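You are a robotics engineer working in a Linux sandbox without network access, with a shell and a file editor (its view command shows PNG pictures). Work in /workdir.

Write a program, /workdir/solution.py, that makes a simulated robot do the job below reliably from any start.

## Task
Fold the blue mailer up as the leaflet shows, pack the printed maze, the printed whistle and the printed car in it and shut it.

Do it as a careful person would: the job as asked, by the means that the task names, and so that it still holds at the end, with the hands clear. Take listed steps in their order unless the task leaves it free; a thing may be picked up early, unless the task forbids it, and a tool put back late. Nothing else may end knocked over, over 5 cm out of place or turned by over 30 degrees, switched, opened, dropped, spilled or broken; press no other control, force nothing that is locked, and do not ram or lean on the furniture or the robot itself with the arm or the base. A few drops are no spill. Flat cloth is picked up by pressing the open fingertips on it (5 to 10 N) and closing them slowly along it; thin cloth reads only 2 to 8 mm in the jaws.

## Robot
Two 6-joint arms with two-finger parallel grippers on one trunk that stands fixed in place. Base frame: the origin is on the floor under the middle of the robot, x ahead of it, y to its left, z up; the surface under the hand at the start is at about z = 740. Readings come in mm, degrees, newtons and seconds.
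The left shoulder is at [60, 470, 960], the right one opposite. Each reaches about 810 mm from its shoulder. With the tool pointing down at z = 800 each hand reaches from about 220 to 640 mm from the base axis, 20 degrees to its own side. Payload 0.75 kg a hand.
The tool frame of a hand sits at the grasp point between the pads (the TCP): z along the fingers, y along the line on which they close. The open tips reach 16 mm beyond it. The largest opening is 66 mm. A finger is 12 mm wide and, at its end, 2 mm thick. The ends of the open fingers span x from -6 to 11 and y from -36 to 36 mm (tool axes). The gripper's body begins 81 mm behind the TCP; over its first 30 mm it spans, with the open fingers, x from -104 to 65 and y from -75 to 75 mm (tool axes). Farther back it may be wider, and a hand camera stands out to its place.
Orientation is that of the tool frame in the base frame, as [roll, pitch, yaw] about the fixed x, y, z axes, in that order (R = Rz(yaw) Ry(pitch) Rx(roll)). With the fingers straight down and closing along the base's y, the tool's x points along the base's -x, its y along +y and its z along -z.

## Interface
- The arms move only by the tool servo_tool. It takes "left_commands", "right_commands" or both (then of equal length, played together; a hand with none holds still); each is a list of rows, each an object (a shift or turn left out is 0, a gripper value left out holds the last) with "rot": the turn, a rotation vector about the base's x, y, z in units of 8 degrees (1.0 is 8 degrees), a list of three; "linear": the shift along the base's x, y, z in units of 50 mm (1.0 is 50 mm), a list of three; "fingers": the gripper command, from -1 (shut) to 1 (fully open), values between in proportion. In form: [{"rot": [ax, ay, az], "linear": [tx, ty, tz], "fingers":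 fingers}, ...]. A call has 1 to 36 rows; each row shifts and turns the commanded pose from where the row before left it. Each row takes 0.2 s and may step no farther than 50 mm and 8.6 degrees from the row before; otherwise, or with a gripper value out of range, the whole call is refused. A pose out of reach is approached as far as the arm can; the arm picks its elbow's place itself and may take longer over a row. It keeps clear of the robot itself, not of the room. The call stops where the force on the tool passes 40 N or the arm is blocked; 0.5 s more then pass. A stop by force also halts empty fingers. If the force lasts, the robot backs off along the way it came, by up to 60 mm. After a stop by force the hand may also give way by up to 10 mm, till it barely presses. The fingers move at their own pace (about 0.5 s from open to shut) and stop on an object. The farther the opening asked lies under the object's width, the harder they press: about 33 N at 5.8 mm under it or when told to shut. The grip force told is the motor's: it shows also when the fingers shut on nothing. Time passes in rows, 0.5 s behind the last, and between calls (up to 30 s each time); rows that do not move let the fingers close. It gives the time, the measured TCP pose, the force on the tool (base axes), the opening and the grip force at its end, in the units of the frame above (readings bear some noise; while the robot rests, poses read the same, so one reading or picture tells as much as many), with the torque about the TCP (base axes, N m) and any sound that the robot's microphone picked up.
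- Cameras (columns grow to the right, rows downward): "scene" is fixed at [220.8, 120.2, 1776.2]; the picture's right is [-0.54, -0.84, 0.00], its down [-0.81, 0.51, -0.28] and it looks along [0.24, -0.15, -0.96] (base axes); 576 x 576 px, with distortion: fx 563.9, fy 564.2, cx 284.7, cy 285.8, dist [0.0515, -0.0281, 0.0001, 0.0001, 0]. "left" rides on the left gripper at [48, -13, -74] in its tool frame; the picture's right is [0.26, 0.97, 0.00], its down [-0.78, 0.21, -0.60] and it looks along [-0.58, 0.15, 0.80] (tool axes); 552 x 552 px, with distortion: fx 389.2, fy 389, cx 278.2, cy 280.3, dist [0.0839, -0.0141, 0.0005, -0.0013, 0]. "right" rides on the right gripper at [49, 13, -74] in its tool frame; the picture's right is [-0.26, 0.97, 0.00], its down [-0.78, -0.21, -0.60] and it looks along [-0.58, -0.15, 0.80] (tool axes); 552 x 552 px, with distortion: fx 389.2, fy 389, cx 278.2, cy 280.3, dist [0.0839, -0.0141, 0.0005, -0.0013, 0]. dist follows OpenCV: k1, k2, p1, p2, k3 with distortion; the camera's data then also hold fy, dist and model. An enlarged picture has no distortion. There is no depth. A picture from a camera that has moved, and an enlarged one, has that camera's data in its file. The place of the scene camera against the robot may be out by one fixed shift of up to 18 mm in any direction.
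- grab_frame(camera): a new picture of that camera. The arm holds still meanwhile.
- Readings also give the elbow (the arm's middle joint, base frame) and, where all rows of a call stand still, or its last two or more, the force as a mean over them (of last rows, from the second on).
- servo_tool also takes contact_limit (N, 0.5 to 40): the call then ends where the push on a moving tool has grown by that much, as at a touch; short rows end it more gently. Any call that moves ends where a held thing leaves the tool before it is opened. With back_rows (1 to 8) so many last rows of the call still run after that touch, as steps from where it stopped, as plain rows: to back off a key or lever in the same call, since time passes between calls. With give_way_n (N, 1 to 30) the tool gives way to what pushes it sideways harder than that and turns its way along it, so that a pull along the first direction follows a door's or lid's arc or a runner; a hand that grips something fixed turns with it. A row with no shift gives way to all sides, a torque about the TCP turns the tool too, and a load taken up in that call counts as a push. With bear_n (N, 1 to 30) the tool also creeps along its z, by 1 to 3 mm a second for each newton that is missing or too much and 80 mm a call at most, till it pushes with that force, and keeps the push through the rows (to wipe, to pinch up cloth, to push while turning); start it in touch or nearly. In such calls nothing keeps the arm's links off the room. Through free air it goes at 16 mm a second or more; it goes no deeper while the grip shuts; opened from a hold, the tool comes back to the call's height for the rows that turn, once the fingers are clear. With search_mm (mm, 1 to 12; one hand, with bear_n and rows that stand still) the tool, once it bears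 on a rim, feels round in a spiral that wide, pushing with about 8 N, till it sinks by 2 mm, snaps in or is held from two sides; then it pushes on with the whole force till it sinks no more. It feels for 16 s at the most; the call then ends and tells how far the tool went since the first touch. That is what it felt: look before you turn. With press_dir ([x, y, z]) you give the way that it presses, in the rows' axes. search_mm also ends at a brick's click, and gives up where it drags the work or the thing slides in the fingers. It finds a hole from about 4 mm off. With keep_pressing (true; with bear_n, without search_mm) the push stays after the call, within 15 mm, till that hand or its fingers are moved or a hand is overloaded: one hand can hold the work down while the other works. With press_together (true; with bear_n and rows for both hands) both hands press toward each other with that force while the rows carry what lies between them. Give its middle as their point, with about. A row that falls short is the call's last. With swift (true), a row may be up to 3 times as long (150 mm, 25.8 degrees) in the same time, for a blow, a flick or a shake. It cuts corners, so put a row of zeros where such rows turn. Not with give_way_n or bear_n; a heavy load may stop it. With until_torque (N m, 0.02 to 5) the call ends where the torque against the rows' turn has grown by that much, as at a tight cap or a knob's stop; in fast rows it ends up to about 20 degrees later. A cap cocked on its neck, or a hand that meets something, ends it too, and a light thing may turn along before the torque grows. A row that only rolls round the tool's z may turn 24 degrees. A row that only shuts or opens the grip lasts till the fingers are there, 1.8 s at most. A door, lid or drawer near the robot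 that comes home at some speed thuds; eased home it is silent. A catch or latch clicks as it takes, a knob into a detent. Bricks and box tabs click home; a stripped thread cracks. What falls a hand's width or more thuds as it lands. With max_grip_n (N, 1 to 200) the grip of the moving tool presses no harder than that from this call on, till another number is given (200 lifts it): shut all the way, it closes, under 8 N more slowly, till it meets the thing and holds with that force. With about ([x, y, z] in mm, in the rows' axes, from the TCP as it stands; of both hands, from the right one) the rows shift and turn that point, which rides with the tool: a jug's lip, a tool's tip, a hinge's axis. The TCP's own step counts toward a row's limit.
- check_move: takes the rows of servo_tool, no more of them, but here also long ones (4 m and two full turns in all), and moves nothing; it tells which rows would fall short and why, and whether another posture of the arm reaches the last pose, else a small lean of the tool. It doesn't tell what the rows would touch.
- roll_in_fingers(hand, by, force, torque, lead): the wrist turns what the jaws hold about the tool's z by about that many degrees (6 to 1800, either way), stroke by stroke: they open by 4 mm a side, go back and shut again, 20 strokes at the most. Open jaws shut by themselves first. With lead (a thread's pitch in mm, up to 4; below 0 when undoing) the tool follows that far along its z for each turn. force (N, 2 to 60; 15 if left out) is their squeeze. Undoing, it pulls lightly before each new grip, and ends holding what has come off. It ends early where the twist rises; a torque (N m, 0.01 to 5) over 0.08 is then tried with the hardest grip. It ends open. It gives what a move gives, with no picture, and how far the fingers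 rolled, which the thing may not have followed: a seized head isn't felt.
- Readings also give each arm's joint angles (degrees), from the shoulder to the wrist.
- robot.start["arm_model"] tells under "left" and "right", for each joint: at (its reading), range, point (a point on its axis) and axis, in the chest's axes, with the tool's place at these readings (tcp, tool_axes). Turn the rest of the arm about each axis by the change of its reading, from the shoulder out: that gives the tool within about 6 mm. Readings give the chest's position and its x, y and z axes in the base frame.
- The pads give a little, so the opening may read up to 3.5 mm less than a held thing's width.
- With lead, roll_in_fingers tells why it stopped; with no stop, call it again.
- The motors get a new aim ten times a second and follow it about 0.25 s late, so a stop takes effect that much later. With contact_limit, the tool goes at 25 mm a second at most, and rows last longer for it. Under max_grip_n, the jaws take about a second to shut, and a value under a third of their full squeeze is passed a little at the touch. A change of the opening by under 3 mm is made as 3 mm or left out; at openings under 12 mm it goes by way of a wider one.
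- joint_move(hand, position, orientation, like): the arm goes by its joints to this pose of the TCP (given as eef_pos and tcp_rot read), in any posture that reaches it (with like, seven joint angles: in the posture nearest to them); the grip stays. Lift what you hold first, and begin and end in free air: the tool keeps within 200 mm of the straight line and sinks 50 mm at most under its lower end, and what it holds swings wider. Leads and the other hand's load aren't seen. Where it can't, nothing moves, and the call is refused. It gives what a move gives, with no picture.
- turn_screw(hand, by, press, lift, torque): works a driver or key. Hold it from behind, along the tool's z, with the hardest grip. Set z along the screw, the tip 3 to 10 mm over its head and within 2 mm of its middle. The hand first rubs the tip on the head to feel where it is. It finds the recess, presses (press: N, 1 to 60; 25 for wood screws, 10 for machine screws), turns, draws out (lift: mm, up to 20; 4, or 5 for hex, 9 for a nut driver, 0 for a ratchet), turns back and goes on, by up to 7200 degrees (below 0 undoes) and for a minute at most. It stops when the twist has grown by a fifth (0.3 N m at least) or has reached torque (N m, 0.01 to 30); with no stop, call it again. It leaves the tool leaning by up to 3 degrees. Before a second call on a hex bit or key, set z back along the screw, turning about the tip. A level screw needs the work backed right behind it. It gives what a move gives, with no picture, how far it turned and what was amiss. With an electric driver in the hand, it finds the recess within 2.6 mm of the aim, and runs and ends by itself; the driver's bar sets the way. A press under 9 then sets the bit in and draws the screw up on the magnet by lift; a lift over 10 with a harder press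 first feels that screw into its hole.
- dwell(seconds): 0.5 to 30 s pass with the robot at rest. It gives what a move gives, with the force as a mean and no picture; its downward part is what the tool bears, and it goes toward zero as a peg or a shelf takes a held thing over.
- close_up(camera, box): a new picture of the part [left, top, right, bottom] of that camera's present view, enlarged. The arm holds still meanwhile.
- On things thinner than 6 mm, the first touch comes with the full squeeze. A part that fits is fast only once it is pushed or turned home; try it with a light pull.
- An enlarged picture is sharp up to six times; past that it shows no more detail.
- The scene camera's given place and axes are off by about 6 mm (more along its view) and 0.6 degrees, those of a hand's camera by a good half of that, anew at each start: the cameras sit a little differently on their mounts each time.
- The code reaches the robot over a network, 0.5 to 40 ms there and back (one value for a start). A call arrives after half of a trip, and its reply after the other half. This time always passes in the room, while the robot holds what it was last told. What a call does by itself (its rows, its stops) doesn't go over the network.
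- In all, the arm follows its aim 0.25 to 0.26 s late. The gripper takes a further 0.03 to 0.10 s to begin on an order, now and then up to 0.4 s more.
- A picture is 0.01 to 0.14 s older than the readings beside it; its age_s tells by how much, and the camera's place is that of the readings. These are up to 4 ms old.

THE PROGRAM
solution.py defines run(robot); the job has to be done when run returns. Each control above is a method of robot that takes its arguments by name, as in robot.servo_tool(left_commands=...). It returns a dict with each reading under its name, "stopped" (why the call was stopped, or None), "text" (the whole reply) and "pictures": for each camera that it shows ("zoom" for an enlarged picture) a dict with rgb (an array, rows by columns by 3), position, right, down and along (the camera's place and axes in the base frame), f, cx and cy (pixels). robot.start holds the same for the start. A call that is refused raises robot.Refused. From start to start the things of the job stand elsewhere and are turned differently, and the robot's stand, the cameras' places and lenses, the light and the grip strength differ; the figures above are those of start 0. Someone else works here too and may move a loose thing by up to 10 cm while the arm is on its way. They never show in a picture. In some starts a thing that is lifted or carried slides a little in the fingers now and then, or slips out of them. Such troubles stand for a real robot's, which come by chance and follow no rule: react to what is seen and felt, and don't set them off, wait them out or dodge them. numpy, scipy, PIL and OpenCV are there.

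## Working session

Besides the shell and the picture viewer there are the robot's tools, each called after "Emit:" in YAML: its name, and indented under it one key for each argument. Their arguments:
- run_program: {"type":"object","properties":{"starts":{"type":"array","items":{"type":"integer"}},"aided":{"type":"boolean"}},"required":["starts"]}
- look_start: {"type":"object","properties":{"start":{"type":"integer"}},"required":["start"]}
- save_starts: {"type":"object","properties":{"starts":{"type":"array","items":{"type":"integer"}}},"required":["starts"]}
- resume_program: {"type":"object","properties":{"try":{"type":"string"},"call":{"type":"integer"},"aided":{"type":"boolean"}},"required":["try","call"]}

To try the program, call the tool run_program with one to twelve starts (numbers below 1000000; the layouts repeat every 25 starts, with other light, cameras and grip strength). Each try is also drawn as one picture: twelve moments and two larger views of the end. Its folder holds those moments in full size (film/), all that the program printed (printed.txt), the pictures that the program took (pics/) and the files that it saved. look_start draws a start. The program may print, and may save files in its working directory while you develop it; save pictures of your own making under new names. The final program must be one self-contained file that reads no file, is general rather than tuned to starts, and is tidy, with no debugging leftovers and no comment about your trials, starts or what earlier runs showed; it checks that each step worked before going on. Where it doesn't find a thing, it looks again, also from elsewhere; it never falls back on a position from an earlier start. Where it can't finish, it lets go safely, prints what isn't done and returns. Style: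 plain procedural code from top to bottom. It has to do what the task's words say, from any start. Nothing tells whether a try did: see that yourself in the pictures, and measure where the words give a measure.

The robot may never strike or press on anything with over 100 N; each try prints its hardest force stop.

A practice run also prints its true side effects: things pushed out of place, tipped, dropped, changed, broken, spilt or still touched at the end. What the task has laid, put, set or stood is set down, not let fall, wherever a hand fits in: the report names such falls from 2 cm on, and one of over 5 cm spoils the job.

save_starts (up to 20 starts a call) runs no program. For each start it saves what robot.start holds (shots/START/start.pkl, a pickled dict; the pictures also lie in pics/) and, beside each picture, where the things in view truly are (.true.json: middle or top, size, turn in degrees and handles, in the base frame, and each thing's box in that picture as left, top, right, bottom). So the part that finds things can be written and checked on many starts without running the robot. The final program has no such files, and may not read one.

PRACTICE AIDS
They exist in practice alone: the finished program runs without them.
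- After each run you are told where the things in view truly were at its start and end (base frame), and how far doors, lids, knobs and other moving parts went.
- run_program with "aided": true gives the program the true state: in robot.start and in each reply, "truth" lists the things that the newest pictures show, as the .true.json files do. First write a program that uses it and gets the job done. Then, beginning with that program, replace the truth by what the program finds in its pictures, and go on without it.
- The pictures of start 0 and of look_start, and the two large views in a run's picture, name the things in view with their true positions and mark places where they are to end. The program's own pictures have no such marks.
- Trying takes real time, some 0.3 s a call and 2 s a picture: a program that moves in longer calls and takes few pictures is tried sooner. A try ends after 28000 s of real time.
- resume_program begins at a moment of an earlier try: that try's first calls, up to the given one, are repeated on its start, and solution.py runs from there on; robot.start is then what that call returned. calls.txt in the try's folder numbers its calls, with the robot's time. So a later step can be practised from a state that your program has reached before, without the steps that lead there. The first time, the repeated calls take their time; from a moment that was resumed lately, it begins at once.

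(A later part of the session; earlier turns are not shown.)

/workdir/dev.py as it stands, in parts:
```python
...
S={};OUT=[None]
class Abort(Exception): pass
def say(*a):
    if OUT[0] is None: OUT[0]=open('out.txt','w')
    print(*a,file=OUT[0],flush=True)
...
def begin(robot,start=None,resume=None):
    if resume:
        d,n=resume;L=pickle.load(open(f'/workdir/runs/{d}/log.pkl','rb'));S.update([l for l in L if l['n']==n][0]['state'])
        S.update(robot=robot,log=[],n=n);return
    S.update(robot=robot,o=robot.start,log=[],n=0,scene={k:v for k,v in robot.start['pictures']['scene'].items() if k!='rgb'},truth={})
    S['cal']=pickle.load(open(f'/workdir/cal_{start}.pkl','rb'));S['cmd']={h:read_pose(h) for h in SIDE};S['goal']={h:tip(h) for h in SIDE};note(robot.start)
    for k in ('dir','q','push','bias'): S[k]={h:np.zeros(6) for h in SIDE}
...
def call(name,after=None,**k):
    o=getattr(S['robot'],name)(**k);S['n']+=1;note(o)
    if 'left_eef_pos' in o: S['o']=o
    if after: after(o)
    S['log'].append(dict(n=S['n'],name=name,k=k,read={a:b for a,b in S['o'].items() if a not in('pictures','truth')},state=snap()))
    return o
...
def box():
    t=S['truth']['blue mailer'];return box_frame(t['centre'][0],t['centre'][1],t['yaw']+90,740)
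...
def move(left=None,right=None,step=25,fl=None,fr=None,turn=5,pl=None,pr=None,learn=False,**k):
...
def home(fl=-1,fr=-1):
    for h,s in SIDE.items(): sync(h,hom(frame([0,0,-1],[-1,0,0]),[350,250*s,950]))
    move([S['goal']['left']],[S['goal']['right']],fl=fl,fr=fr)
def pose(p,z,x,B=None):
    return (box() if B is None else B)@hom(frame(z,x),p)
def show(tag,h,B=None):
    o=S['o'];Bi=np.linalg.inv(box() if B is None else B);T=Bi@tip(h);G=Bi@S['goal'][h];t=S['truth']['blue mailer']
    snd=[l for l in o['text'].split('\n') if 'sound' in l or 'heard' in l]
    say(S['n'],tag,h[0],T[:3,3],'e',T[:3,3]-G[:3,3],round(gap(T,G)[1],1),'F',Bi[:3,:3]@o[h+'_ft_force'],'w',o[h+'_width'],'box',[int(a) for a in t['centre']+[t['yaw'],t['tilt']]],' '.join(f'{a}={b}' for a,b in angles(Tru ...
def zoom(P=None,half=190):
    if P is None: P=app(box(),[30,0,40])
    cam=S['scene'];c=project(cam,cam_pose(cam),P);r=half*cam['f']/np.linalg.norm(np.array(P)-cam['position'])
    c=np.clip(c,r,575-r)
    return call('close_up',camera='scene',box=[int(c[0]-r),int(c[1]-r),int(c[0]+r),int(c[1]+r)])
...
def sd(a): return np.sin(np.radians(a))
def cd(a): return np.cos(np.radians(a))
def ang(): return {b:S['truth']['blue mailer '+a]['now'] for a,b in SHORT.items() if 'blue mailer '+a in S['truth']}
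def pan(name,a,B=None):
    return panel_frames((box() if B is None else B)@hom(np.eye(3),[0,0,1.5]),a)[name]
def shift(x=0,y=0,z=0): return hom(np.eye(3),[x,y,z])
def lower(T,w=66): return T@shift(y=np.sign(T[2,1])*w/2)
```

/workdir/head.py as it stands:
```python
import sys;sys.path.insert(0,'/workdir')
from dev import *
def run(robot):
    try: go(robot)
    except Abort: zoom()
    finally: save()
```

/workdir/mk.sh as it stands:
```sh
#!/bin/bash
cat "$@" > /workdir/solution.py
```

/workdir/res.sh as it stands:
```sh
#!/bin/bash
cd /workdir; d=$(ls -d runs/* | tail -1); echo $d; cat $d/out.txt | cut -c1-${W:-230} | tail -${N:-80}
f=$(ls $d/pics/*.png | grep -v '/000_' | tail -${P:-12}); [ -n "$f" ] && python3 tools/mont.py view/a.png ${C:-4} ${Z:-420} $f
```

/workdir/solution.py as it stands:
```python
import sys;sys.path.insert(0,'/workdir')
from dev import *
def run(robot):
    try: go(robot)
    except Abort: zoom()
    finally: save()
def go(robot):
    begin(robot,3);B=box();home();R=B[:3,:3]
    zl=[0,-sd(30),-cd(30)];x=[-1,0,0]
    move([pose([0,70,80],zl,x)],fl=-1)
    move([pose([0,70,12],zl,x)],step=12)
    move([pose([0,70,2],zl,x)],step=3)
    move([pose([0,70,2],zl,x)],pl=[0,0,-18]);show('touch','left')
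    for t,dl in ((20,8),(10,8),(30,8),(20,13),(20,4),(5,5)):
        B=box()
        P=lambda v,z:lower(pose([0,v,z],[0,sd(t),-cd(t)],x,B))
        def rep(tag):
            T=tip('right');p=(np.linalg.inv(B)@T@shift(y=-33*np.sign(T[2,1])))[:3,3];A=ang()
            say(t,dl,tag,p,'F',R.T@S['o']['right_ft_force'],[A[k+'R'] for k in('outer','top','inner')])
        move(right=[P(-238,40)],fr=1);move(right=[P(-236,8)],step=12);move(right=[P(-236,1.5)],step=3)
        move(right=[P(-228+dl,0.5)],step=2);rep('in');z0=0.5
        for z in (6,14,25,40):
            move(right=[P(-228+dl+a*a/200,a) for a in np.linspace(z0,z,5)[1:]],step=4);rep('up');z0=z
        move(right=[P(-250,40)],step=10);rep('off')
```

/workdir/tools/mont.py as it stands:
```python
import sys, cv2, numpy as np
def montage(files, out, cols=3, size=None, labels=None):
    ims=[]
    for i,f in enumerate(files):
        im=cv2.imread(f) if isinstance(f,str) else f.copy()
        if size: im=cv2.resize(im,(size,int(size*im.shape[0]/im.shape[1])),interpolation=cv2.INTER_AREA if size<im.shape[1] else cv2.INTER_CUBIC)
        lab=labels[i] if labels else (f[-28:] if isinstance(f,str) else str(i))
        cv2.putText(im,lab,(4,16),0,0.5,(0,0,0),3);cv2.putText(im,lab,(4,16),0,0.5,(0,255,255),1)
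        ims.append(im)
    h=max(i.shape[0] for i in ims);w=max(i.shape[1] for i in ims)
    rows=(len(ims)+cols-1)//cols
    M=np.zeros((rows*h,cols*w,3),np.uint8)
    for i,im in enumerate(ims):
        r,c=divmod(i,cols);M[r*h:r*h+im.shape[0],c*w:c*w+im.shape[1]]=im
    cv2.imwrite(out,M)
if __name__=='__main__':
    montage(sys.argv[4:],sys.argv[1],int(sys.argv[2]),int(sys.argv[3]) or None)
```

```bash
cd /workdir && C=4 ./res.sh
```

```text
runs/015_start3
7 touch l [ 0.8 68.4  1.5] e [ 0.8 -1.6 -0.5] 0.4 F [ 1.5 -3.4 14.7] w 0.0 box [325, -43, 741, -85, 0] 
20 8 in [   1.8 -226.8    1.1] F [ -8.  -13.   12.3] [-0.0, -0.0, -0.0]
20 8 up [   1.8 -226.5    4.8] F [-1.9 -9.2 -6.2] [1.4, -0.0, -0.0]
20 8 up [   1.9 -226.2   12.8] F [ 0.  -8.9 -6.2] [2.0, 2.9, 2.7]
20 8 up [   2.  -223.5   24.4] F [-1.9 -7.7 -5.6] [2.0, 8.0, 7.9]
20 8 up [   2.  -217.2   39.6] F [-2.5 -6.3 -5.4] [2.1, 15.0, 14.8]
20 8 off [  -0.8 -249.3   40.4] F [ 8.1  3.3 -5.8] [0.4, 0.1, -0.1]
10 8 in [  -0.3 -226.4    0.7] F [ -8.5 -13.7  10.1] [0.4, 0.1, -0.1]
10 8 up [  -0.3 -226.2    5.1] F [-1.  -8.3 -6. ] [2.0, 0.5, -0.1]
10 8 up [   0.9 -225.6   13.4] F [ 0.3 -6.7 -6.7] [2.5, 3.5, 2.9]
10 8 up [   1.  -223.5   24. ] F [-0.6 -8.1 -5.6] [2.5, 8.1, 7.5]
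10 8 up [   0.6 -217.4   40.6] F [ 0.2 -6.  -5.1] [4.7, 13.8, 12.8]
10 8 off [  -1.  -250.3   40.7] F [ 7.1  4.7 -5. ] [0.1, 0.5, -0.2]
30 8 in [   2.7 -227.3    2. ] F [-10.8 -14.2  18.2] [0.1, 0.5, -0.2]
30 8 up [   2.9 -226.9    4.6] F [ 3.2 -7.2 -6.5] [1.2, 0.5, -0.2]
30 8 up [   2.6 -226.3   13.7] F [-1.3 -7.8 -5.9] [1.4, 4.3, 3.4]
30 8 up [   3.1 -222.8   25.3] F [-1.7 -7.7 -4.9] [-0.0, 10.8, 10.1]
30 8 up [   2.7 -216.8   41.2] F [-2.  -5.9 -3.7] [2.5, 16.0, 14.5]
30 8 off [  -0.5 -250.2   41. ] F [ 7.8  2.7 -6.2] [0.0, 0.7, -0.6]
20 13 in [   1.6 -226.1    1.2] F [-10.1 -19.5  16. ] [-0.0, 0.8, -0.6]
20 13 up [   2.1 -226.1    2.7] F [  1.  -13.2  -7.3] [0.6, 0.8, -0.6]
20 13 up [   2.1 -225.4   11.6] F [ -1.8 -14.8  -5.4] [-0.0, 5.1, 3.7]
20 13 up [   2.2 -222.6   23.8] F [ -1.5 -14.3  -3.1] [-0.0, 10.2, 9.6]
20 13 up [   2.1 -214.    41.2] F [-1.5 -9.4 -3.1] [-0.0, 16.4, 20.4]
20 13 off [  -1.9 -250.1   39.1] F [ 7.5  3.9 -6.6] [-0.0, 1.2, 3.9]
20 4 in [  -0.4 -226.5    1.3] F [-7.5 -8.3  9.5] [-0.0, 1.2, 3.9]
20 4 up [  -0.2 -224.6    6.2] F [ 1.  -1.2 -7.2] [-0.0, 3.6, 6.1]
20 4 up [   0.1 -223.6   14.7] F [-0.6 -1.6 -6.8] [2.7, 4.6, 7.0]
20 4 up [  -0.2 -222.    25.4] F [-1.5 -0.6 -6.3] [6.2, 5.6, 7.8]
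20 4 up [  -0.  -217.1   40.9] F [ 2.8 -0.2 -5.3] [9.9, 8.7, 11.1]
20 4 off [  -3.2 -248.9   40.6] F [ 7.8  3.7 -6.1] [-0.0, 2.5, 5.1]
5 5 in [  -1.1 -226.5    0.5] F [-7.  -8.3  5.6] [-0.0, 2.4, 5.1]
5 5 up [  -0.8 -225.6    6. ] F [-0.  -2.8 -6.2] [0.0, 4.8, 7.4]
5 5 up [  -0.5 -224.2   14.2] F [-0.8 -2.9 -6.7] [2.1, 6.1, 8.8]
5 5 up [  -0.5 -221.8   25.3] F [-0.4 -3.5 -6.3] [5.9, 7.4, 9.8]
5 5 up [  -1.1 -216.7   41.7] F [-1.  -2.8 -7.1] [10.9, 9.4, 11.7]
5 5 off [  -2.9 -249.8   40.9] F [ 7.3  4.8 -4.6] [-0.0, 2.4, 5.1]
```

```bash
cd /workdir
cat > exp/e9.py <<'EOF'
def go(robot):
    begin(robot,3);B=box();home();R=B[:3,:3]
    zl=[0,-sd(35),-cd(35)];x=[-1,0,0]
    move([pose([0,80,80],zl,x)],fl=-1)
    move([pose([0,80,12],zl,x)],step=12)
    move([pose([0,80,2],zl,x)],step=3)
    move([pose([0,80,2],zl,x)],pl=[0,0,-16]);show('touch','left')
    P=lambda v,z,t:lower(pose([0,v,z],[0,sd(t),-cd(t)],x,B))
    G=lambda a,d=0:pose([0,-205-d,0],[0,1,0],x,pan('innerR',a,B))
    move(right=[P(-236,60,15)],fr=1);move(right=[P(-236,8,15)],step=12);move(right=[P(-236,1.5,15)],step=3)
    move(right=[P(-220,0.5,15)],step=2);show('in','right')
    move(right=[P(-220+a*a/170,a,15) for a in np.linspace(0,55,12)[1:]],step=4);show('up','right')
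    move(right=[P(-245,50,15)],step=10);show('off','right')
    move(right=[P(-245,5,58)],step=10);show('off','right')
    move(right=[P(-200,5,58)],step=10);show('under','right')
    move(right=[lower(G(dict(outerR=30)),60)],step=10);show('up','right')
    move(right=[G(dict(outerR=30))],step=10,fr=-1);show('grip','right')
    if ang()['outerR']<15: raise Abort()
    a0=30
    for a in (50,70,90,105):
        move(right=[G(dict(outerR=t)) for t in np.linspace(a0,a,8)],step=12);show('fold%d'%a,'right');zoom()
        move(right=[S['goal']['right']],fr=1);show('open','right')
        move(right=[G(dict(outerR=a),45)],step=20);show('free','right');call('dwell',seconds=10);show('later','right')
        A={k:v for k,v in ang().items() if k[-1]=='R'};a0=A['outerR']
        if a0<20: raise Abort()
        move(right=[G(A,45)]);move(right=[G(A)],step=15);move(right=[G(A)],fr=-1)
        show('regrip','right')
EOF
./mk.sh head.py exp/e9.py
```

```text
(no output)
```

Emit:
run_program:
  starts: [3]
  aided: true

```text
start 3: the program ran to its end; ended at 28 s after 16 calls; force stops 1, the hardest at 40 N; side effects: order box is still touched; picture: runs/016_start3/film.png
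truly, at the start (base frame, mm): blue mailer middle [325.0, -43.0, 741.0], turned -85.0 degrees; printed maze middle [397.0, 268.0, 748.0], turned -177.0 degrees; blue mailer inside top [329.0, -43.0, 743.0], turned -85.0 degrees; printed whistle middle [603.0, 107.0, 748.0], turned -79.0 degrees; printed car middle [510.0, 215.0, 749.0], turned -163.0 degrees; blue mailer back wall middle [417.0, -36.0, 741.0], turned to -0.0 degrees (shut 90.0, open 0.0); blue mailer right outer wall middle [336.0, -169.0, 741.0], turned to -0.0 degrees (shut 90.0, open 0.0); blue mailer front wall middle [234.0, -51.0, 741.0], turned to 0.0 degrees (shut 90.0, open 0.0); blue mailer right back ear middle [425.0, -152.0, 741.0], turned to 0.0 degrees (shut 90.0, open 0.0); blue mailer left outer wall middle [315.0, 82.0, 741.0], turned to -0.0 degrees (shut 90.0, open 0.0); blue mailer right wall top middle [339.0, -205.0, 741.0], turned to 0.0 degrees (shut 90.0, open 0.0); blue mailer left back ear middle [406.0, 80.0, 741.0], turned to 0.0 degrees (shut 90.0, open 0.0); blue mailer right front ear middle [245.0, -167.0, 741.0], turned to -0.0 degrees (shut 90.0, open 0.0); blue mailer lid middle [506.0, -29.0, 741.0], turned to -0.0 degrees (shut 90.0, open 0.0); blue mailer left front ear middle [226.0, 65.0, 741.0], turned to -0.0 degrees (shut 90.0, open 0.0); blue mailer right lid wing middle [515.0, -134.0, 741.0], turned to 0.0 degrees (shut 90.0, open 0.0)
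truly, at the end (base frame, mm): blue mailer middle [325.0, -43.0, 741.0], turned -85.0 degrees; printed maze middle [397.0, 268.0, 748.0], turned -177.0 degrees; blue mailer inside top [329.0, -43.0, 743.0], turned -85.0 degrees; printed whistle middle [603.0, 107.0, 748.0], turned -79.0 degrees; printed car middle [510.0, 215.0, 749.0], turned -163.0 degrees; blue mailer right inner wall middle [341.0, -239.0, 748.0], turned to -0.8 degrees (shut 90.0, open 0.0); blue mailer left outer wall middle [315.0, 82.0, 742.0], turned to 0.0 degrees (shut 90.0, open 0.0); blue mailer right wall top middle [339.0, -205.0, 742.0], turned to 9.5 degrees (shut 90.0, open 0.0); blue mailer left wall top middle [312.0, 118.0, 742.0], turned to -0.0 degrees (shut 90.0, open 0.0); blue mailer right outer wall middle [336.0, -169.0, 742.0], turned to 0.3 degrees (shut 90.0, open 0.0); blue mailer left front ear middle [226.0, 65.0, 742.0], turned to 0.0 degrees (shut 90.0, open 0.0); blue mailer left back ear middle [406.0, 80.0, 742.0], turned to 0.0 degrees (shut 90.0, open 0.0); blue mailer left inner wall middle [309.0, 153.0, 742.0], turned to -0.0 degrees (shut 90.0, open 0.0); blue mailer front wall middle [234.0, -51.0, 742.0], turned to 0.0 degrees (shut 90.0, open 0.0); blue mailer back wall middle [417.0, -36.0, 742.0], turned to 0.0 degrees (shut 90.0, open 0.0); blue mailer right back ear middle [425.0, -152.0, 742.0], turned to -0.0 degrees (shut 90.0, open 0.0)
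truly, parts that move: blue mailer back wall turns from 90 (shut) to 0 (open) degrees: -0 at the start, -0 to -0 on the way, 0 at the end; blue mailer right outer wall turns from 90 (shut) to 0 (open) degrees: -0 at the start, -0 to 1.7 on the way, 0.3 at the end; blue mailer front wall turns from 90 (shut) to 0 (open) degrees: 0 at the start, 0 to 0 on the way, 0 at the end; blue mailer right back ear turns from 90 (shut) to 0 (open) degrees: 0 at the start, 0 to 0 on the way, -0 at the end; blue mailer left outer wall turns from 90 (shut) to 0 (open) degrees: -0 at the start, -0 to -0 on the way, 0 at the end; blue mailer right wall top turns from 90 (shut) to 0 (open) degrees: 0 at the start, 0 to 31.8 on the way, 9.5 at the end; blue mailer left back ear turns from 90 (shut) to 0 (open) degrees: 0 at the start, 0 to 0 on the way, 0 at the end; blue mailer right front ear turns from 90 (shut) to 0 (open) degrees: -0 at the start, -0 to -0 on the way, -0 at the end
```

```bash
cd /workdir && C=4 ./res.sh
```

```text
runs/016_start3
7 touch l [ 0.7 77.9  2.4] e [ 0.7 -2.1  0.4] 0.4 F [-0.6 -2.  14.8] w 0.0 box [325, -43, 741, -85, 0] 
11 in r [   1.9 -195.     9.4] e [ 1.9 -6.9  0.4] 0.5 F [-10.3 -13.   12.2] w 65.9 box [325, -43, 741, -85, 0] 
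12 up r [   1.3 -173.7   63.4] e [ 1.3 -3.4 -0.2] 0.7 F [-0.9 -5.3 -5. ] w 65.9 box [325, -43, 741, -85, 0] outerR=1 topR=31 innerR=15
13 off r [  -1.3 -212.4   59. ] e [-1.3  0.7  0.4] 0.3 F [ 7.7  2.8 -4.1] w 65.9 box [325, -43, 741, -85, 0] topR=9 innerR=-1
14 off r [   0.6 -227.6   31.6] e [ 0.6 -0.1 -1.4] 0.2 F [-6.3  0.9  5. ] w 65.9 box [325, -43, 741, -85, 0] topR=9 innerR=-1
STOP stopped in row 5 (right hand): the force on the tool passed its limit at 40 N (the readings are from after the stop); the commanded pose is now the measured one
```

```bash
cd /workdir && ls runs/016_start3/film runs/016_start3/pics; tail -5 runs/016_start3/calls.txt | cut -c1-300; python3 - <<'EOF'
import pickle
L=pickle.load(open('/workdir/runs/016_start3/log.pkl','rb'))
print(L[-2]['read']['text'])
EOF
```

```text
runs/016_start3/film:
00_0s.png
01_0s.png
02_7s.png
03_7s.png
04_12s.png
05_12s.png
06_22s.png
07_22s.png
08_28s.png
09_28s.png
10_28s.png
11_28s.png

runs/016_start3/pics:
000_left.json
000_left.png
000_right.json
000_right.png
000_scene.json
000_scene.png
020_zoom.json
020_zoom.png
12 22.4 s servo_tool
13 23.9 s servo_tool
14 26.2 s servo_tool
15 27.9 s servo_tool
16 27.9 s close_up
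clock: 27.9
left_eef_pos: [324.6, 47.8, 758.3]
left_tcp_rot: [-145.0, 0.8, -172.0]
left_ft_force: [-2.8, 3.4, 5.6]
left_moment: [0.02, -0.08, 0.09]
left_width: 0.0
left_gripper_force: 23.8
left_joint angles: [51.4, 35.9, 0.0, 109.3, 78.4, 16.8, -14.1]
left_elbow: [200.2, 294.9, 1168.0]
right_eef_pos: [350.4, -258.1, 777.7]
right_tcp_rot: [123.1, -1.2, -178.9]
right_ft_force: [-1.3, 3.3, 1.4]
right_moment: [0.02, 0.07, -0.07]
right_width: 65.5
right_gripper_force: 0.0
right_joint angles: [8.5, 34.1, 0.0, 130.1, 86.1, 56.6, -69.6]
right_elbow: [274.9, -438.0, 1174.9]
right joints allow a turn about the tool's z of: [240.0, -100.0]
chest position: [0.1, 0.1, 960.1]
chest axes: [[1.0, 0.0, 0.0002], [0.0, 1.0, -0.0001], [-0.0002, 0.0001, 1.0]]
stops so far: 1, the hardest at 40 N
stopped in row 5 (right hand): the force on the tool passed its limit at 40 N (the readings are from after the stop); the commanded pose is now the measured one
```

View /workdir/runs/016_start3/film.png

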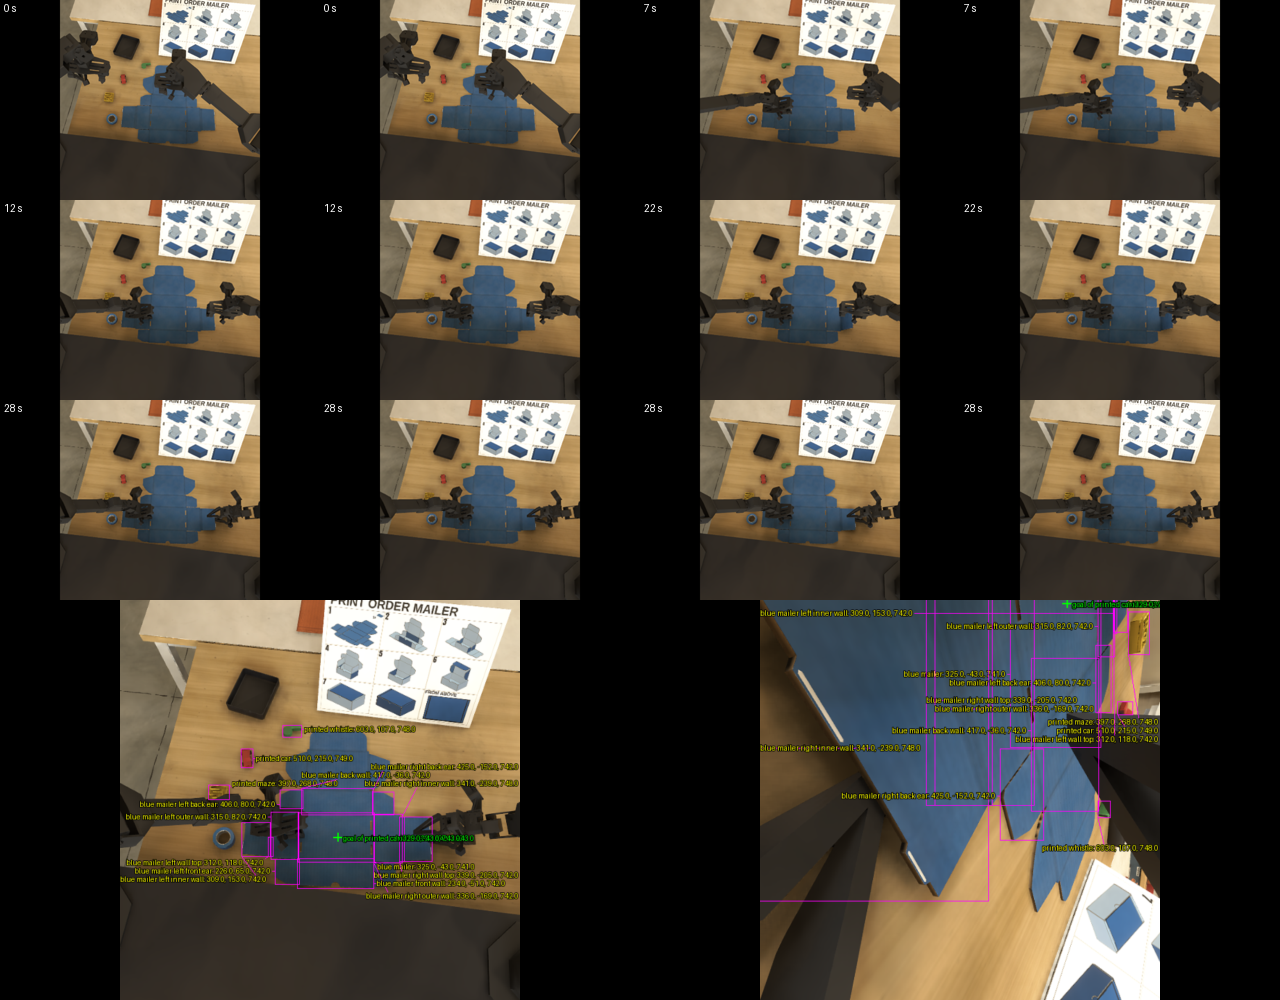

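```bash
cd /workdir && python3 - <<'EOF'
s=open('exp/e9.py').read()
s=s.replace("np.linspace(0,55,12)","np.linspace(0,70,15)").replace("P(-245,50,15)","P(-245,65,15)").replace("P(-245,5,58)","P(-245,12,55)").replace("P(-200,5,58)","P(-205,14,55)")
open('exp/e9.py','w').write(s)
EOF
./mk.sh head.py exp/e9.py
```

```text
(no output)
```

Emit:
run_program:
  starts: [3]
  aided: true

```text
start 3: the program ran to its end; ended at 46 s after 23 calls; force stops 0; side effects: order box is still touched; picture: runs/017_start3/film.png
truly, at the start (base frame, mm): blue mailer middle [325.0, -43.0, 741.0], turned -85.0 degrees; printed maze middle [397.0, 268.0, 748.0], turned -177.0 degrees; blue mailer inside top [329.0, -43.0, 743.0], turned -85.0 degrees; printed whistle middle [603.0, 107.0, 748.0], turned -79.0 degrees; printed car middle [510.0, 215.0, 749.0], turned -163.0 degrees; blue mailer back wall middle [417.0, -36.0, 741.0], turned to -0.0 degrees (shut 90.0, open 0.0); blue mailer right outer wall middle [336.0, -169.0, 741.0], turned to -0.0 degrees (shut 90.0, open 0.0); blue mailer front wall middle [234.0, -51.0, 741.0], turned to 0.0 degrees (shut 90.0, open 0.0); blue mailer right back ear middle [425.0, -152.0, 741.0], turned to 0.0 degrees (shut 90.0, open 0.0); blue mailer left outer wall middle [315.0, 82.0, 741.0], turned to -0.0 degrees (shut 90.0, open 0.0); blue mailer right wall top middle [339.0, -205.0, 741.0], turned to 0.0 degrees (shut 90.0, open 0.0); blue mailer left back ear middle [406.0, 80.0, 741.0], turned to 0.0 degrees (shut 90.0, open 0.0); blue mailer right front ear middle [245.0, -167.0, 741.0], turned to -0.0 degrees (shut 90.0, open 0.0); blue mailer lid middle [506.0, -29.0, 741.0], turned to -0.0 degrees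 (shut 90.0, open 0.0); blue mailer left front ear middle [226.0, 65.0, 741.0], turned to -0.0 degrees (shut 90.0, open 0.0); blue mailer right lid wing middle [515.0, -134.0, 741.0], turned to 0.0 degrees (shut 90.0, open 0.0)
truly, at the end (base frame, mm): blue mailer middle [326.0, -42.0, 741.0], turned -85.0 degrees; printed maze middle [397.0, 268.0, 748.0], turned -177.0 degrees; blue mailer inside top [330.0, -42.0, 743.0], turned -85.0 degrees; printed whistle middle [603.0, 107.0, 748.0], turned -79.0 degrees; printed car middle [510.0, 215.0, 749.0], turned -163.0 degrees; blue mailer left outer wall middle [315.0, 83.0, 742.0], turned to 0.4 degrees (shut 90.0, open 0.0); blue mailer left wall top middle [311.0, 119.0, 742.0], turned to -0.0 degrees (shut 90.0, open 0.0); blue mailer right inner wall middle [344.0, -231.0, 780.0], turned to 2.8 degrees (shut 90.0, open 0.0); blue mailer left back ear middle [405.0, 82.0, 742.0], turned to 0.4 degrees (shut 90.0, open 0.0); blue mailer left front ear middle [226.0, 65.0, 742.0], turned to 0.4 degrees (shut 90.0, open 0.0); blue mailer left inner wall middle [308.0, 154.0, 742.0], turned to -0.0 degrees (shut 90.0, open 0.0); blue mailer right wall top middle [341.0, -200.0, 762.0], turned to 11.4 degrees (shut 90.0, open 0.0); blue mailer back wall middle [418.0, -34.0, 741.0], turned to 0.0 degrees (shut 90.0, open 0.0); blue mailer front wall middle [236.0, -51.0, 742.0], turned to 0.0 degrees (shut 90.0, open 0.0); blue mailer right outer wall middle [338.0, -167.0, 751.0], turned to 16.7 degrees (shut 90.0, open 0.0); blue mailer right front ear middle [247.0, -167.0, 742.0], turned to -0.0 degrees (shut 90.0, open 0.0)
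truly, parts that move: blue mailer back wall turns from 90 (shut) to 0 (open) degrees: -0 at the start, -0 to -0 on the way, 0 at the end; blue mailer right outer wall turns from 90 (shut) to 0 (open) degrees: -0 at the start, -0 to 45.3 on the way, 16.7 at the end; blue mailer front wall turns from 90 (shut) to 0 (open) degrees: 0 at the start, 0 to 0 on the way, 0 at the end; blue mailer right back ear turns from 90 (shut) to 0 (open) degrees: 0 at the start, 0 to 0 on the way, -0 at the end; blue mailer left outer wall turns from 90 (shut) to 0 (open) degrees: -0 at the start, -0 to 0.5 on the way, 0.4 at the end; blue mailer right wall top turns from 90 (shut) to 0 (open) degrees: 0 at the start, 0 to 18.5 on the way, 11.4 at the end; blue mailer left back ear turns from 90 (shut) to 0 (open) degrees: 0 at the start, 0 to 0.4 on the way, 0.4 at the end; blue mailer right front ear turns from 90 (shut) to 0 (open) degrees: -0 at the start, -0 to -0 on the way, -0 at the end
```

```bash
cd /workdir && C=4 ./res.sh
```

```text
runs/017_start3
7 touch l [ 1.3 78.6  2.3] e [ 1.3 -1.4  0.3] 0.4 F [ 1.3 -0.9 15.7] w 0.0 box [325, -43, 741, -85, 0] 
11 in r [   1.5 -195.     9.1] e [ 1.5 -6.9  0.1] 0.7 F [ -7.1 -13.8  11.6] w 65.9 box [325, -43, 741, -85, 0] 
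12 up r [  -1.1 -159.4   78.8] e [-0.1 -0.2  0.3] 0.3 F [-1.7 -1.2 -6.1] w 65.9 box [326, -43, 741, -85, 0] topR=8
13 off r [  -1.4 -212.7   73. ] e [-0.4  0.3 -0.5] 0.3 F [ 8.5  3.9 -3.5] w 65.9 box [326, -43, 741, -85, 0] topR=8
14 off r [  -0.9 -225.6   38.1] e [ 0.1  0.3 -0.9] 0.3 F [-6.5  1.1  4.4] w 65.9 box [326, -43, 741, -85, 0] topR=8
15 under r [   2.2 -187.2   40.3] e [ 3.2 -1.2 -0.7] 0.5 F [-0.9 -1.3 -6.1] w 65.9 box [326, -43, 741, -85, 0] outerR=2 topR=12 innerR=3
16 up r [  -1.7 -175.3   81.6] e [-0.7 -0.4 -1.8] 0.3 F [ 7.   1.3 -8.7] w 65.9 box [326, -43, 742, -85, 0] outerR=17 topR=18 innerR=6
17 grip r [   0.5 -193.5   55.5] e [ 1.6 -2.5 -1.9] 0.6 F [-9.1 -6.9  6.4] w 2.1 box [326, -42, 741, -85, 0] outerR=24 topR=9 innerR=-1
18 fold50 r [   0.2 -168.2   87.3] e [ 1.3 -2.2  0.2] 0.6 F [-1.4 -4.7 -5. ] w 1.9 box [326, -42, 741, -85, 0] outerR=45 topR=8 innerR=-1
20 open r [   1.2 -166.    89.3] e [ 2.3 -0.   2.2] 0.6 F [-2.9 -1.1 -5.2] w 65.9 box [326, -42, 741, -85, 0] outerR=27 topR=13 innerR=4
21 free r [  -3.3 -193.7  121.1] e [-2.2  1.2 -0.5] 0.2 F [ 7.5  3.3 -4.6] w 65.9 box [326, -42, 741, -85, 0] outerR=16 topR=11 innerR=2
22 later r [  -4.9 -195.3  122.3] e [-3.8 -0.5  0.6] 0.2 F [ 5.   1.9 -5.1] w 65.9 box [326, -42, 741, -85, 0] outerR=16 topR=11 innerR=2
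```

```bash
cd /workdir && sed -i 's/if a0<20: raise Abort()/if a0<10: raise Abort()/; s/for a in (50,70,90,105)/for a in (70,90,108)/' exp/e9.py && ./mk.sh head.py exp/e9.py
```

```text
(no output)
```

Emit:
run_program:
  starts: [3]
  aided: true

```text
start 3: the program ran to its end; ended at 94 s after 41 calls; force stops 0; side effects: order box is still touched; order box right inner is still touched; picture: runs/018_start3/film.png
truly, at the start (base frame, mm): blue mailer middle [325.0, -43.0, 741.0], turned -85.0 degrees; printed maze middle [397.0, 268.0, 748.0], turned -177.0 degrees; blue mailer inside top [329.0, -43.0, 743.0], turned -85.0 degrees; printed whistle middle [603.0, 107.0, 748.0], turned -79.0 degrees; printed car middle [510.0, 215.0, 749.0], turned -163.0 degrees; blue mailer back wall middle [417.0, -36.0, 741.0], turned to -0.0 degrees (shut 90.0, open 0.0); blue mailer right outer wall middle [336.0, -169.0, 741.0], turned to -0.0 degrees (shut 90.0, open 0.0); blue mailer front wall middle [234.0, -51.0, 741.0], turned to 0.0 degrees (shut 90.0, open 0.0); blue mailer right back ear middle [425.0, -152.0, 741.0], turned to 0.0 degrees (shut 90.0, open 0.0); blue mailer left outer wall middle [315.0, 82.0, 741.0], turned to -0.0 degrees (shut 90.0, open 0.0); blue mailer right wall top middle [339.0, -205.0, 741.0], turned to 0.0 degrees (shut 90.0, open 0.0); blue mailer left back ear middle [406.0, 80.0, 741.0], turned to 0.0 degrees (shut 90.0, open 0.0); blue mailer right front ear middle [245.0, -167.0, 741.0], turned to -0.0 degrees (shut 90.0, open 0.0); blue mailer lid middle [506.0, -29.0, 741.0], turned to -0.0 degrees (shut 90.0, open 0.0); blue mailer left front ear middle [226.0, 65.0, 741.0], turned to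 -0.0 degrees (shut 90.0, open 0.0); blue mailer right lid wing middle [515.0, -134.0, 741.0], turned to 0.0 degrees (shut 90.0, open 0.0)
truly, at the end (base frame, mm): blue mailer middle [326.0, -43.0, 741.0], turned -85.0 degrees; printed maze middle [397.0, 268.0, 748.0], turned -177.0 degrees; blue mailer inside top [330.0, -42.0, 743.0], turned -85.0 degrees; printed whistle middle [603.0, 107.0, 748.0], turned -79.0 degrees; printed car middle [510.0, 215.0, 749.0], turned -163.0 degrees; blue mailer right inner wall middle [340.0, -197.0, 824.0], turned to 3.9 degrees (shut 90.0, open 0.0); blue mailer left outer wall middle [315.0, 83.0, 742.0], turned to 0.4 degrees (shut 90.0, open 0.0); blue mailer right wall top middle [339.0, -182.0, 792.0], turned to 12.8 degrees (shut 90.0, open 0.0); blue mailer left wall top middle [312.0, 119.0, 742.0], turned to -0.0 degrees (shut 90.0, open 0.0); blue mailer right outer wall middle [336.0, -158.0, 765.0], turned to 46.9 degrees (shut 90.0, open 0.0); blue mailer left back ear middle [405.0, 81.0, 742.0], turned to 0.4 degrees (shut 90.0, open 0.0); blue mailer left front ear middle [226.0, 65.0, 742.0], turned to 0.4 degrees (shut 90.0, open 0.0); blue mailer left inner wall middle [308.0, 154.0, 742.0], turned to -0.0 degrees (shut 90.0, open 0.0); blue mailer front wall middle [235.0, -51.0, 742.0], turned to 0.0 degrees (shut 90.0, open 0.0); blue mailer back wall middle [417.0, -34.0, 742.0], turned to 0.0 degrees (shut 90.0, open 0.0); blue mailer right front ear middle [247.0, -167.0, 742.0], turned to -0.0 degrees (shut 90.0, open 0.0)
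truly, parts that move: blue mailer back wall turns from 90 (shut) to 0 (open) degrees: -0 at the start, -0 to -0 on the way, 0 at the end; blue mailer right outer wall turns from 90 (shut) to 0 (open) degrees: -0 at the start, -0 to 106.2 on the way, 46.9 at the end; blue mailer front wall turns from 90 (shut) to 0 (open) degrees: 0 at the start, 0 to 0 on the way, 0 at the end; blue mailer right back ear turns from 90 (shut) to 0 (open) degrees: 0 at the start, 0 to 0 on the way, -0 at the end; blue mailer left outer wall turns from 90 (shut) to 0 (open) degrees: -0 at the start, -0 to 0.5 on the way, 0.4 at the end; blue mailer right wall top turns from 90 (shut) to 0 (open) degrees: 0 at the start, 0 to 19 on the way, 12.8 at the end; blue mailer left back ear turns from 90 (shut) to 0 (open) degrees: 0 at the start, 0 to 0.4 on the way, 0.4 at the end; blue mailer right front ear turns from 90 (shut) to 0 (open) degrees: -0 at the start, -0 to -0 on the way, -0 at the end
```

```bash
cd /workdir && C=4 ./res.sh
```

```text
runs/018_start3
7 touch l [ 1.  78.5  2.3] e [ 1.  -1.5  0.3] 0.4 F [ 1.2 -4.1 17.5] w 0.0 box [325, -43, 741, -85, 0] 
11 in r [   1.6 -194.9    9.3] e [ 1.6 -6.7  0.3] 0.5 F [ -9.5 -12.5  11.7] w 65.9 box [325, -43, 741, -85, 0] 
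12 up r [   0.2 -160.1   79. ] e [ 0.2 -0.7  0.5] 0.2 F [-0.6 -1.6 -6.4] w 65.9 box [325, -43, 741, -85, 0] topR=9
13 off r [  -0.4 -212.8   73.2] e [-0.4  0.3 -0.4] 0.4 F [ 7.9  2.9 -3.5] w 65.9 box [325, -43, 741, -85, 0] topR=9
14 off r [   1.8 -225.8   38.3] e [ 1.8  0.2 -0.7] 0.4 F [-3.3  0.9  4.2] w 65.9 box [325, -43, 741, -85, 0] topR=9
15 under r [   2.7 -187.    40.7] e [ 2.7 -1.  -0.3] 0.5 F [-2.2 -1.3 -6.6] w 65.9 box [325, -43, 741, -85, 0] outerR=2 topR=12 innerR=3
16 up r [  -0.4 -175.3   81.4] e [-0.4 -0.2 -2. ] 0.7 F [ 7.8 -0.4 -8.9] w 65.9 box [325, -43, 742, -85, 0] outerR=16 topR=19 innerR=6
17 grip r [   0.4 -192.8   55.3] e [ 1.4 -2.8 -2.1] 0.5 F [-9.4 -6.3  7.3] w 2.1 box [326, -43, 741, -85, 0] outerR=24 topR=10 innerR=-2
18 fold70 r [   0.9 -133.6  107.8] e [ 1.9 -2.3  1.2] 0.2 F [-6.9 -7.8  3.5] w 1.9 box [326, -43, 741, -85, 0] outerR=66 topR=7 innerR=-2
20 open r [  -0.6 -130.4  105.7] e [ 0.4  0.9 -0.8] 0.4 F [-3.7 -5.   2.1] w 65.9 box [326, -43, 741, -85, 0] outerR=46 topR=14 innerR=4
21 free r [  -2.5 -145.7  149.1] e [-1.5  1.1  0.2] 0.3 F [-0.3 -0.1 -6.4] w 65.9 box [326, -43, 741, -85, 0] outerR=27 topR=11 innerR=2
22 later r [  -0.2 -145.3  152.9] e [0.8 1.5 4.1] 0.4 F [ 2.3  0.9 -3.8] w 65.9 box [326, -43, 741, -85, 0] outerR=27 topR=11 innerR=2
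25 regrip r [   1.  -185.3   62.2] e [ 2.   0.6 -0.1] 0.6 F [-4.9 -2.2  5.2] w 1.9 box [326, -43, 741, -85, 0] outerR=26 topR=12 innerR=3
26 fold90 r [ -1.  -93.6 113.9] e [-0.  -0.5  0.6] 0.2 F [-8.2 -8.9  2.3] w 1.9 box [326, -43, 741, -85, 0] outerR=87 topR=6 innerR=-2
28 open r [ -1.1 -93.8 113.3] e [-0.1 -0.6  0. ] 0.4 F [-4.9 -7.4  0.9] w 65.9 box [326, -43, 741, -85, 0] outerR=66 topR=13 innerR=3
29 free r [ -0.4 -92.1 157.6] e [ 0.6  1.  -0.7] 0.2 F [-0.8 -0.8 -6.1] w 65.9 box [326, -43, 741, -85, 0] outerR=38 topR=12 innerR=2
30 later r [  0.8 -90.6 162.6] e [1.8 2.5 4.3] 0.6 F [ 1.4  1.3 -4.4] w 65.9 box [326, -43, 741, -85, 0] outerR=38 topR=12 innerR=2
33 regrip r [  -0.  -171.2   79.2] e [ 1.   0.9 -0.1] 0.3 F [-7.1 -1.8  1.8] w 1.9 box [326, -43, 741, -85, 0] outerR=37 topR=12 innerR=3
34 fold108 r [ -2.  -59.1 108.2] e [-1.  -0.5  0.4] 0.1 F [ -8.3 -10.2   0.2] w 1.9 box [326, -43, 741, -85, 0] outerR=106 topR=5 innerR=-2
36 open r [ -0.4 -58.6 108.7] e [ 0.6 -0.1  0.9] 0.5 F [-4.3 -6.8  0.8] w 65.9 box [326, -43, 741, -85, 0] outerR=85 topR=13 innerR=3
37 free r [ -1.3 -44.1 148.2] e [-0.3  0.6 -2.5] 0.3 F [-1.3 -1.9 -3.9] w 65.9 box [326, -43, 741, -85, 0] outerR=49 topR=12 innerR=3
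38 later r [ -1.6 -41.9 152.3] e [-0.6  2.7  1.6] 0.4 F [ 2.   1.7 -3.1] w 65.9 box [326, -43, 741, -85, 0] outerR=49 topR=12 innerR=3
41 regrip r [  -2.2 -157.2   90.9] e [-1.2 -0.7 -1.6] 0.4 F [2.  0.9 1.7] w 1.9 box [326, -43, 741, -85, 0] outerR=46 topR=12 innerR=3
```

```bash
cd /workdir
cat > exp/e11.py <<'EOF'
def go(robot):
    begin(robot,resume=('018_start3',38));B=box();R=B[:3,:3];x=[-1,0,0]
    def P(a,r=55,off=2,e=None):
        p=app(pan('outerR',dict(outerR=a),np.eye(4)),[0,-93.2-r,-off]);e=np.interp(a,[50,90,150],[35,45,90])
        return pose(p,[0,cd(e),-sd(e)],[0,-sd(e),-cd(e)],B)
    move(right=[pose([0,-230,150],[0,1,-1],[0,-1,-1],B)],fr=-1);move(right=[pose([0,-230,45],[0,1,-.7],[0,-1,-1],B)]);show('pre','right')
    a0=50
    for a in (90,120,140,160,175):
        move(right=[P(t) for t in np.linspace(a0,a,6)],step=8);show('fold%d'%a,'right');a0=a
    zoom()
    move(right=[P(t) for t in np.linspace(175,70,12)],step=12);show('back','right');zoom()
    move(right=[P(60,off=40)],step=12);show('free','right')
EOF
./mk.sh head.py exp/e11.py
```

```text
(no output)
```

Emit:
resume_program:
  try: "018_start3"
  call: 38
  aided: true

```text
start 3: the program ran to its end; ended at 106 s after 7 calls; force stops 1, the hardest at 40 N; side effects: order box is still touched; order box right side is still touched; picture: runs/019_start3/film.png
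truly, at the start (base frame, mm): blue mailer middle [325.0, -43.0, 741.0], turned -85.0 degrees; printed maze middle [397.0, 268.0, 748.0], turned -177.0 degrees; blue mailer inside top [329.0, -43.0, 743.0], turned -85.0 degrees; printed whistle middle [603.0, 107.0, 748.0], turned -79.0 degrees; printed car middle [510.0, 215.0, 749.0], turned -163.0 degrees; blue mailer back wall middle [417.0, -36.0, 741.0], turned to -0.0 degrees (shut 90.0, open 0.0); blue mailer right outer wall middle [336.0, -169.0, 741.0], turned to -0.0 degrees (shut 90.0, open 0.0); blue mailer front wall middle [234.0, -51.0, 741.0], turned to 0.0 degrees (shut 90.0, open 0.0); blue mailer right back ear middle [425.0, -152.0, 741.0], turned to 0.0 degrees (shut 90.0, open 0.0); blue mailer left outer wall middle [315.0, 82.0, 741.0], turned to -0.0 degrees (shut 90.0, open 0.0); blue mailer right wall top middle [339.0, -205.0, 741.0], turned to 0.0 degrees (shut 90.0, open 0.0); blue mailer left back ear middle [406.0, 80.0, 741.0], turned to 0.0 degrees (shut 90.0, open 0.0); blue mailer right front ear middle [245.0, -167.0, 741.0], turned to -0.0 degrees (shut 90.0, open 0.0); blue mailer lid middle [506.0, -29.0, 741.0], turned to -0.0 degrees (shut 90.0, open 0.0); blue mailer left front ear middle [226.0, 65.0, 741.0], turned to -0.0 degrees (shut 90.0, open 0.0); blue mailer right lid wing middle [515.0, -134.0, 741.0], turned to 0.0 degrees (shut 90.0, open 0.0)
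truly, at the end (base frame, mm): blue mailer middle [329.0, -41.0, 741.0], turned -83.0 degrees; printed maze middle [397.0, 268.0, 748.0], turned -177.0 degrees; printed whistle middle [603.0, 107.0, 748.0], turned -79.0 degrees; printed car middle [510.0, 215.0, 749.0], turned -163.0 degrees; blue mailer right wall top middle [334.0, -80.0, 784.0], turned to 11.6 degrees (shut 90.0, open 0.0); blue mailer right outer wall middle [337.0, -108.0, 762.0], turned to 141.1 degrees (shut 90.0, open 0.0); blue mailer left outer wall middle [315.0, 84.0, 742.0], turned to 0.0 degrees (shut 90.0, open 0.0); blue mailer right inner wall middle [330.0, -48.0, 799.0], turned to 2.5 degrees (shut 90.0, open 0.0); blue mailer left wall top middle [311.0, 120.0, 742.0], turned to -0.0 degrees (shut 90.0, open 0.0); blue mailer left back ear middle [406.0, 85.0, 742.0], turned to 0.4 degrees (shut 90.0, open 0.0); blue mailer left front ear middle [226.0, 65.0, 742.0], turned to 0.4 degrees (shut 90.0, open 0.0); blue mailer left inner wall middle [307.0, 155.0, 742.0], turned to -0.0 degrees (shut 90.0, open 0.0); blue mailer back wall middle [420.0, -30.0, 741.0], turned to -0.0 degrees (shut 90.0, open 0.0); blue mailer front wall middle [239.0, -51.0, 741.0], turned to 0.0 degrees (shut 90.0, open 0.0); blue mailer right back ear middle [432.0, -146.0, 742.0], turned to 0.5 degrees (shut 90.0, open 0.0); blue mailer right front ear middle [253.0, -166.0, 742.0], turned to 0.2 degrees (shut 90.0, open 0.0)
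truly, parts that move: blue mailer back wall turns from 90 (shut) to 0 (open) degrees: -0 at the start, -0 to -0 on the way, -0 at the end; blue mailer right outer wall turns from 90 (shut) to 0 (open) degrees: -0 at the start, -0 to 141.1 on the way, 141.1 at the end; blue mailer front wall turns from 90 (shut) to 0 (open) degrees: 0 at the start, 0 to 0 on the way, 0 at the end; blue mailer right back ear turns from 90 (shut) to 0 (open) degrees: 0 at the start, 0 to 0.5 on the way, 0.5 at the end; blue mailer left outer wall turns from 90 (shut) to 0 (open) degrees: -0 at the start, -0 to 0.5 on the way, 0 at the end; blue mailer right wall top turns from 90 (shut) to 0 (open) degrees: 0 at the start, 0 to 19 on the way, 11.6 at the end; blue mailer left back ear turns from 90 (shut) to 0 (open) degrees: 0 at the start, 0 to 0.4 on the way, 0.4 at the end; blue mailer right front ear turns from 90 (shut) to 0 (open) degrees: -0 at the start, -0 to 0.2 on the way, 0.2 at the end
```

```bash
cd /workdir && C=4 ./res.sh
```

```text
runs/019_start3
40 pre r [   1.2 -229.4   45.4] e [1.2 0.6 0.4] 0.3 F [-7.   1.   4.4] w 0.0 box [326, -43, 741, -85, 0] outerR=49 topR=12 innerR=3
41 fold90 r [  1.4 -95.6  56.7] e [ 1.4 -0.4  0.2] 0.6 F [-0.5 -2.1 -6.3] w 0.0 box [326, -43, 741, -85, 0] outerR=89 topR=12 innerR=3
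42 fold120 r [  0.2 -68.1  49.9] e [ 0.2 -0.7 -0.2] 0.5 F [-6.1 -5.1  1.7] w 0.0 box [326, -43, 741, -85, 0] outerR=119 topR=12 innerR=2
43 fold140 r [  0.5 -53.7  38.9] e [ 0.5 -1.3  0.6] 0.4 F [-7.5 -9.7  3.2] w 0.0 box [326, -43, 741, -85, 0] outerR=139 topR=12 innerR=2
STOP stopped in row 6 (right hand): the force on the tool passed its limit at 40 N (the readings are from after the stop); the commanded pose is now the measured one
```

```bash
cd /workdir && cat > exp/e11.py <<'EOF'
def go(robot):
    begin(robot,resume=('018_start3',38));B=box();R=B[:3,:3];x=[-1,0,0]
    def P(a,r=55,off=2,e=None):
        p=app(pan('outerR',dict(outerR=a),np.eye(4)),[0,-93.2-r,-off]);e=np.interp(a,[50,90,150],[35,45,90])
        return pose(p,[0,cd(e),-sd(e)],[0,-sd(e),-cd(e)],B)
    move(right=[pose([0,-230,150],[0,1,-1],[0,-1,-1],B)],fr=-1);move(right=[pose([0,-230,45],[0,1,-.7],[0,-1,-1],B)]);show('pre','right')
    for wait in (0,0,30,0):
        move(right=[P(t) for t in np.linspace(50,140,12)],step=12);show('fold','right');say(ang()['outerR'])
        if wait: call('dwell',seconds=30);call('dwell',seconds=30)
        move(right=[P(t) for t in np.linspace(140,50,12)],step=12);show('back','right');say(ang()['outerR'])
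    for a in (60,70,80,90,100,110,120,130,120,110,100,90,80,70,60):
        move(right=[P(a)]*3,step=3);show('a%d'%a,'right')
    for a in (60,70,80,90,100,110,120,130,120,110,100,90,80,70,60):
        move(right=[shift(*(R@[72,0,0]))@P(a)]*3,step=3 if a>60 else 15);show('air%d'%a,'right')
EOF
./mk.sh head.py exp/e11.py
```

```text
(no output)
```

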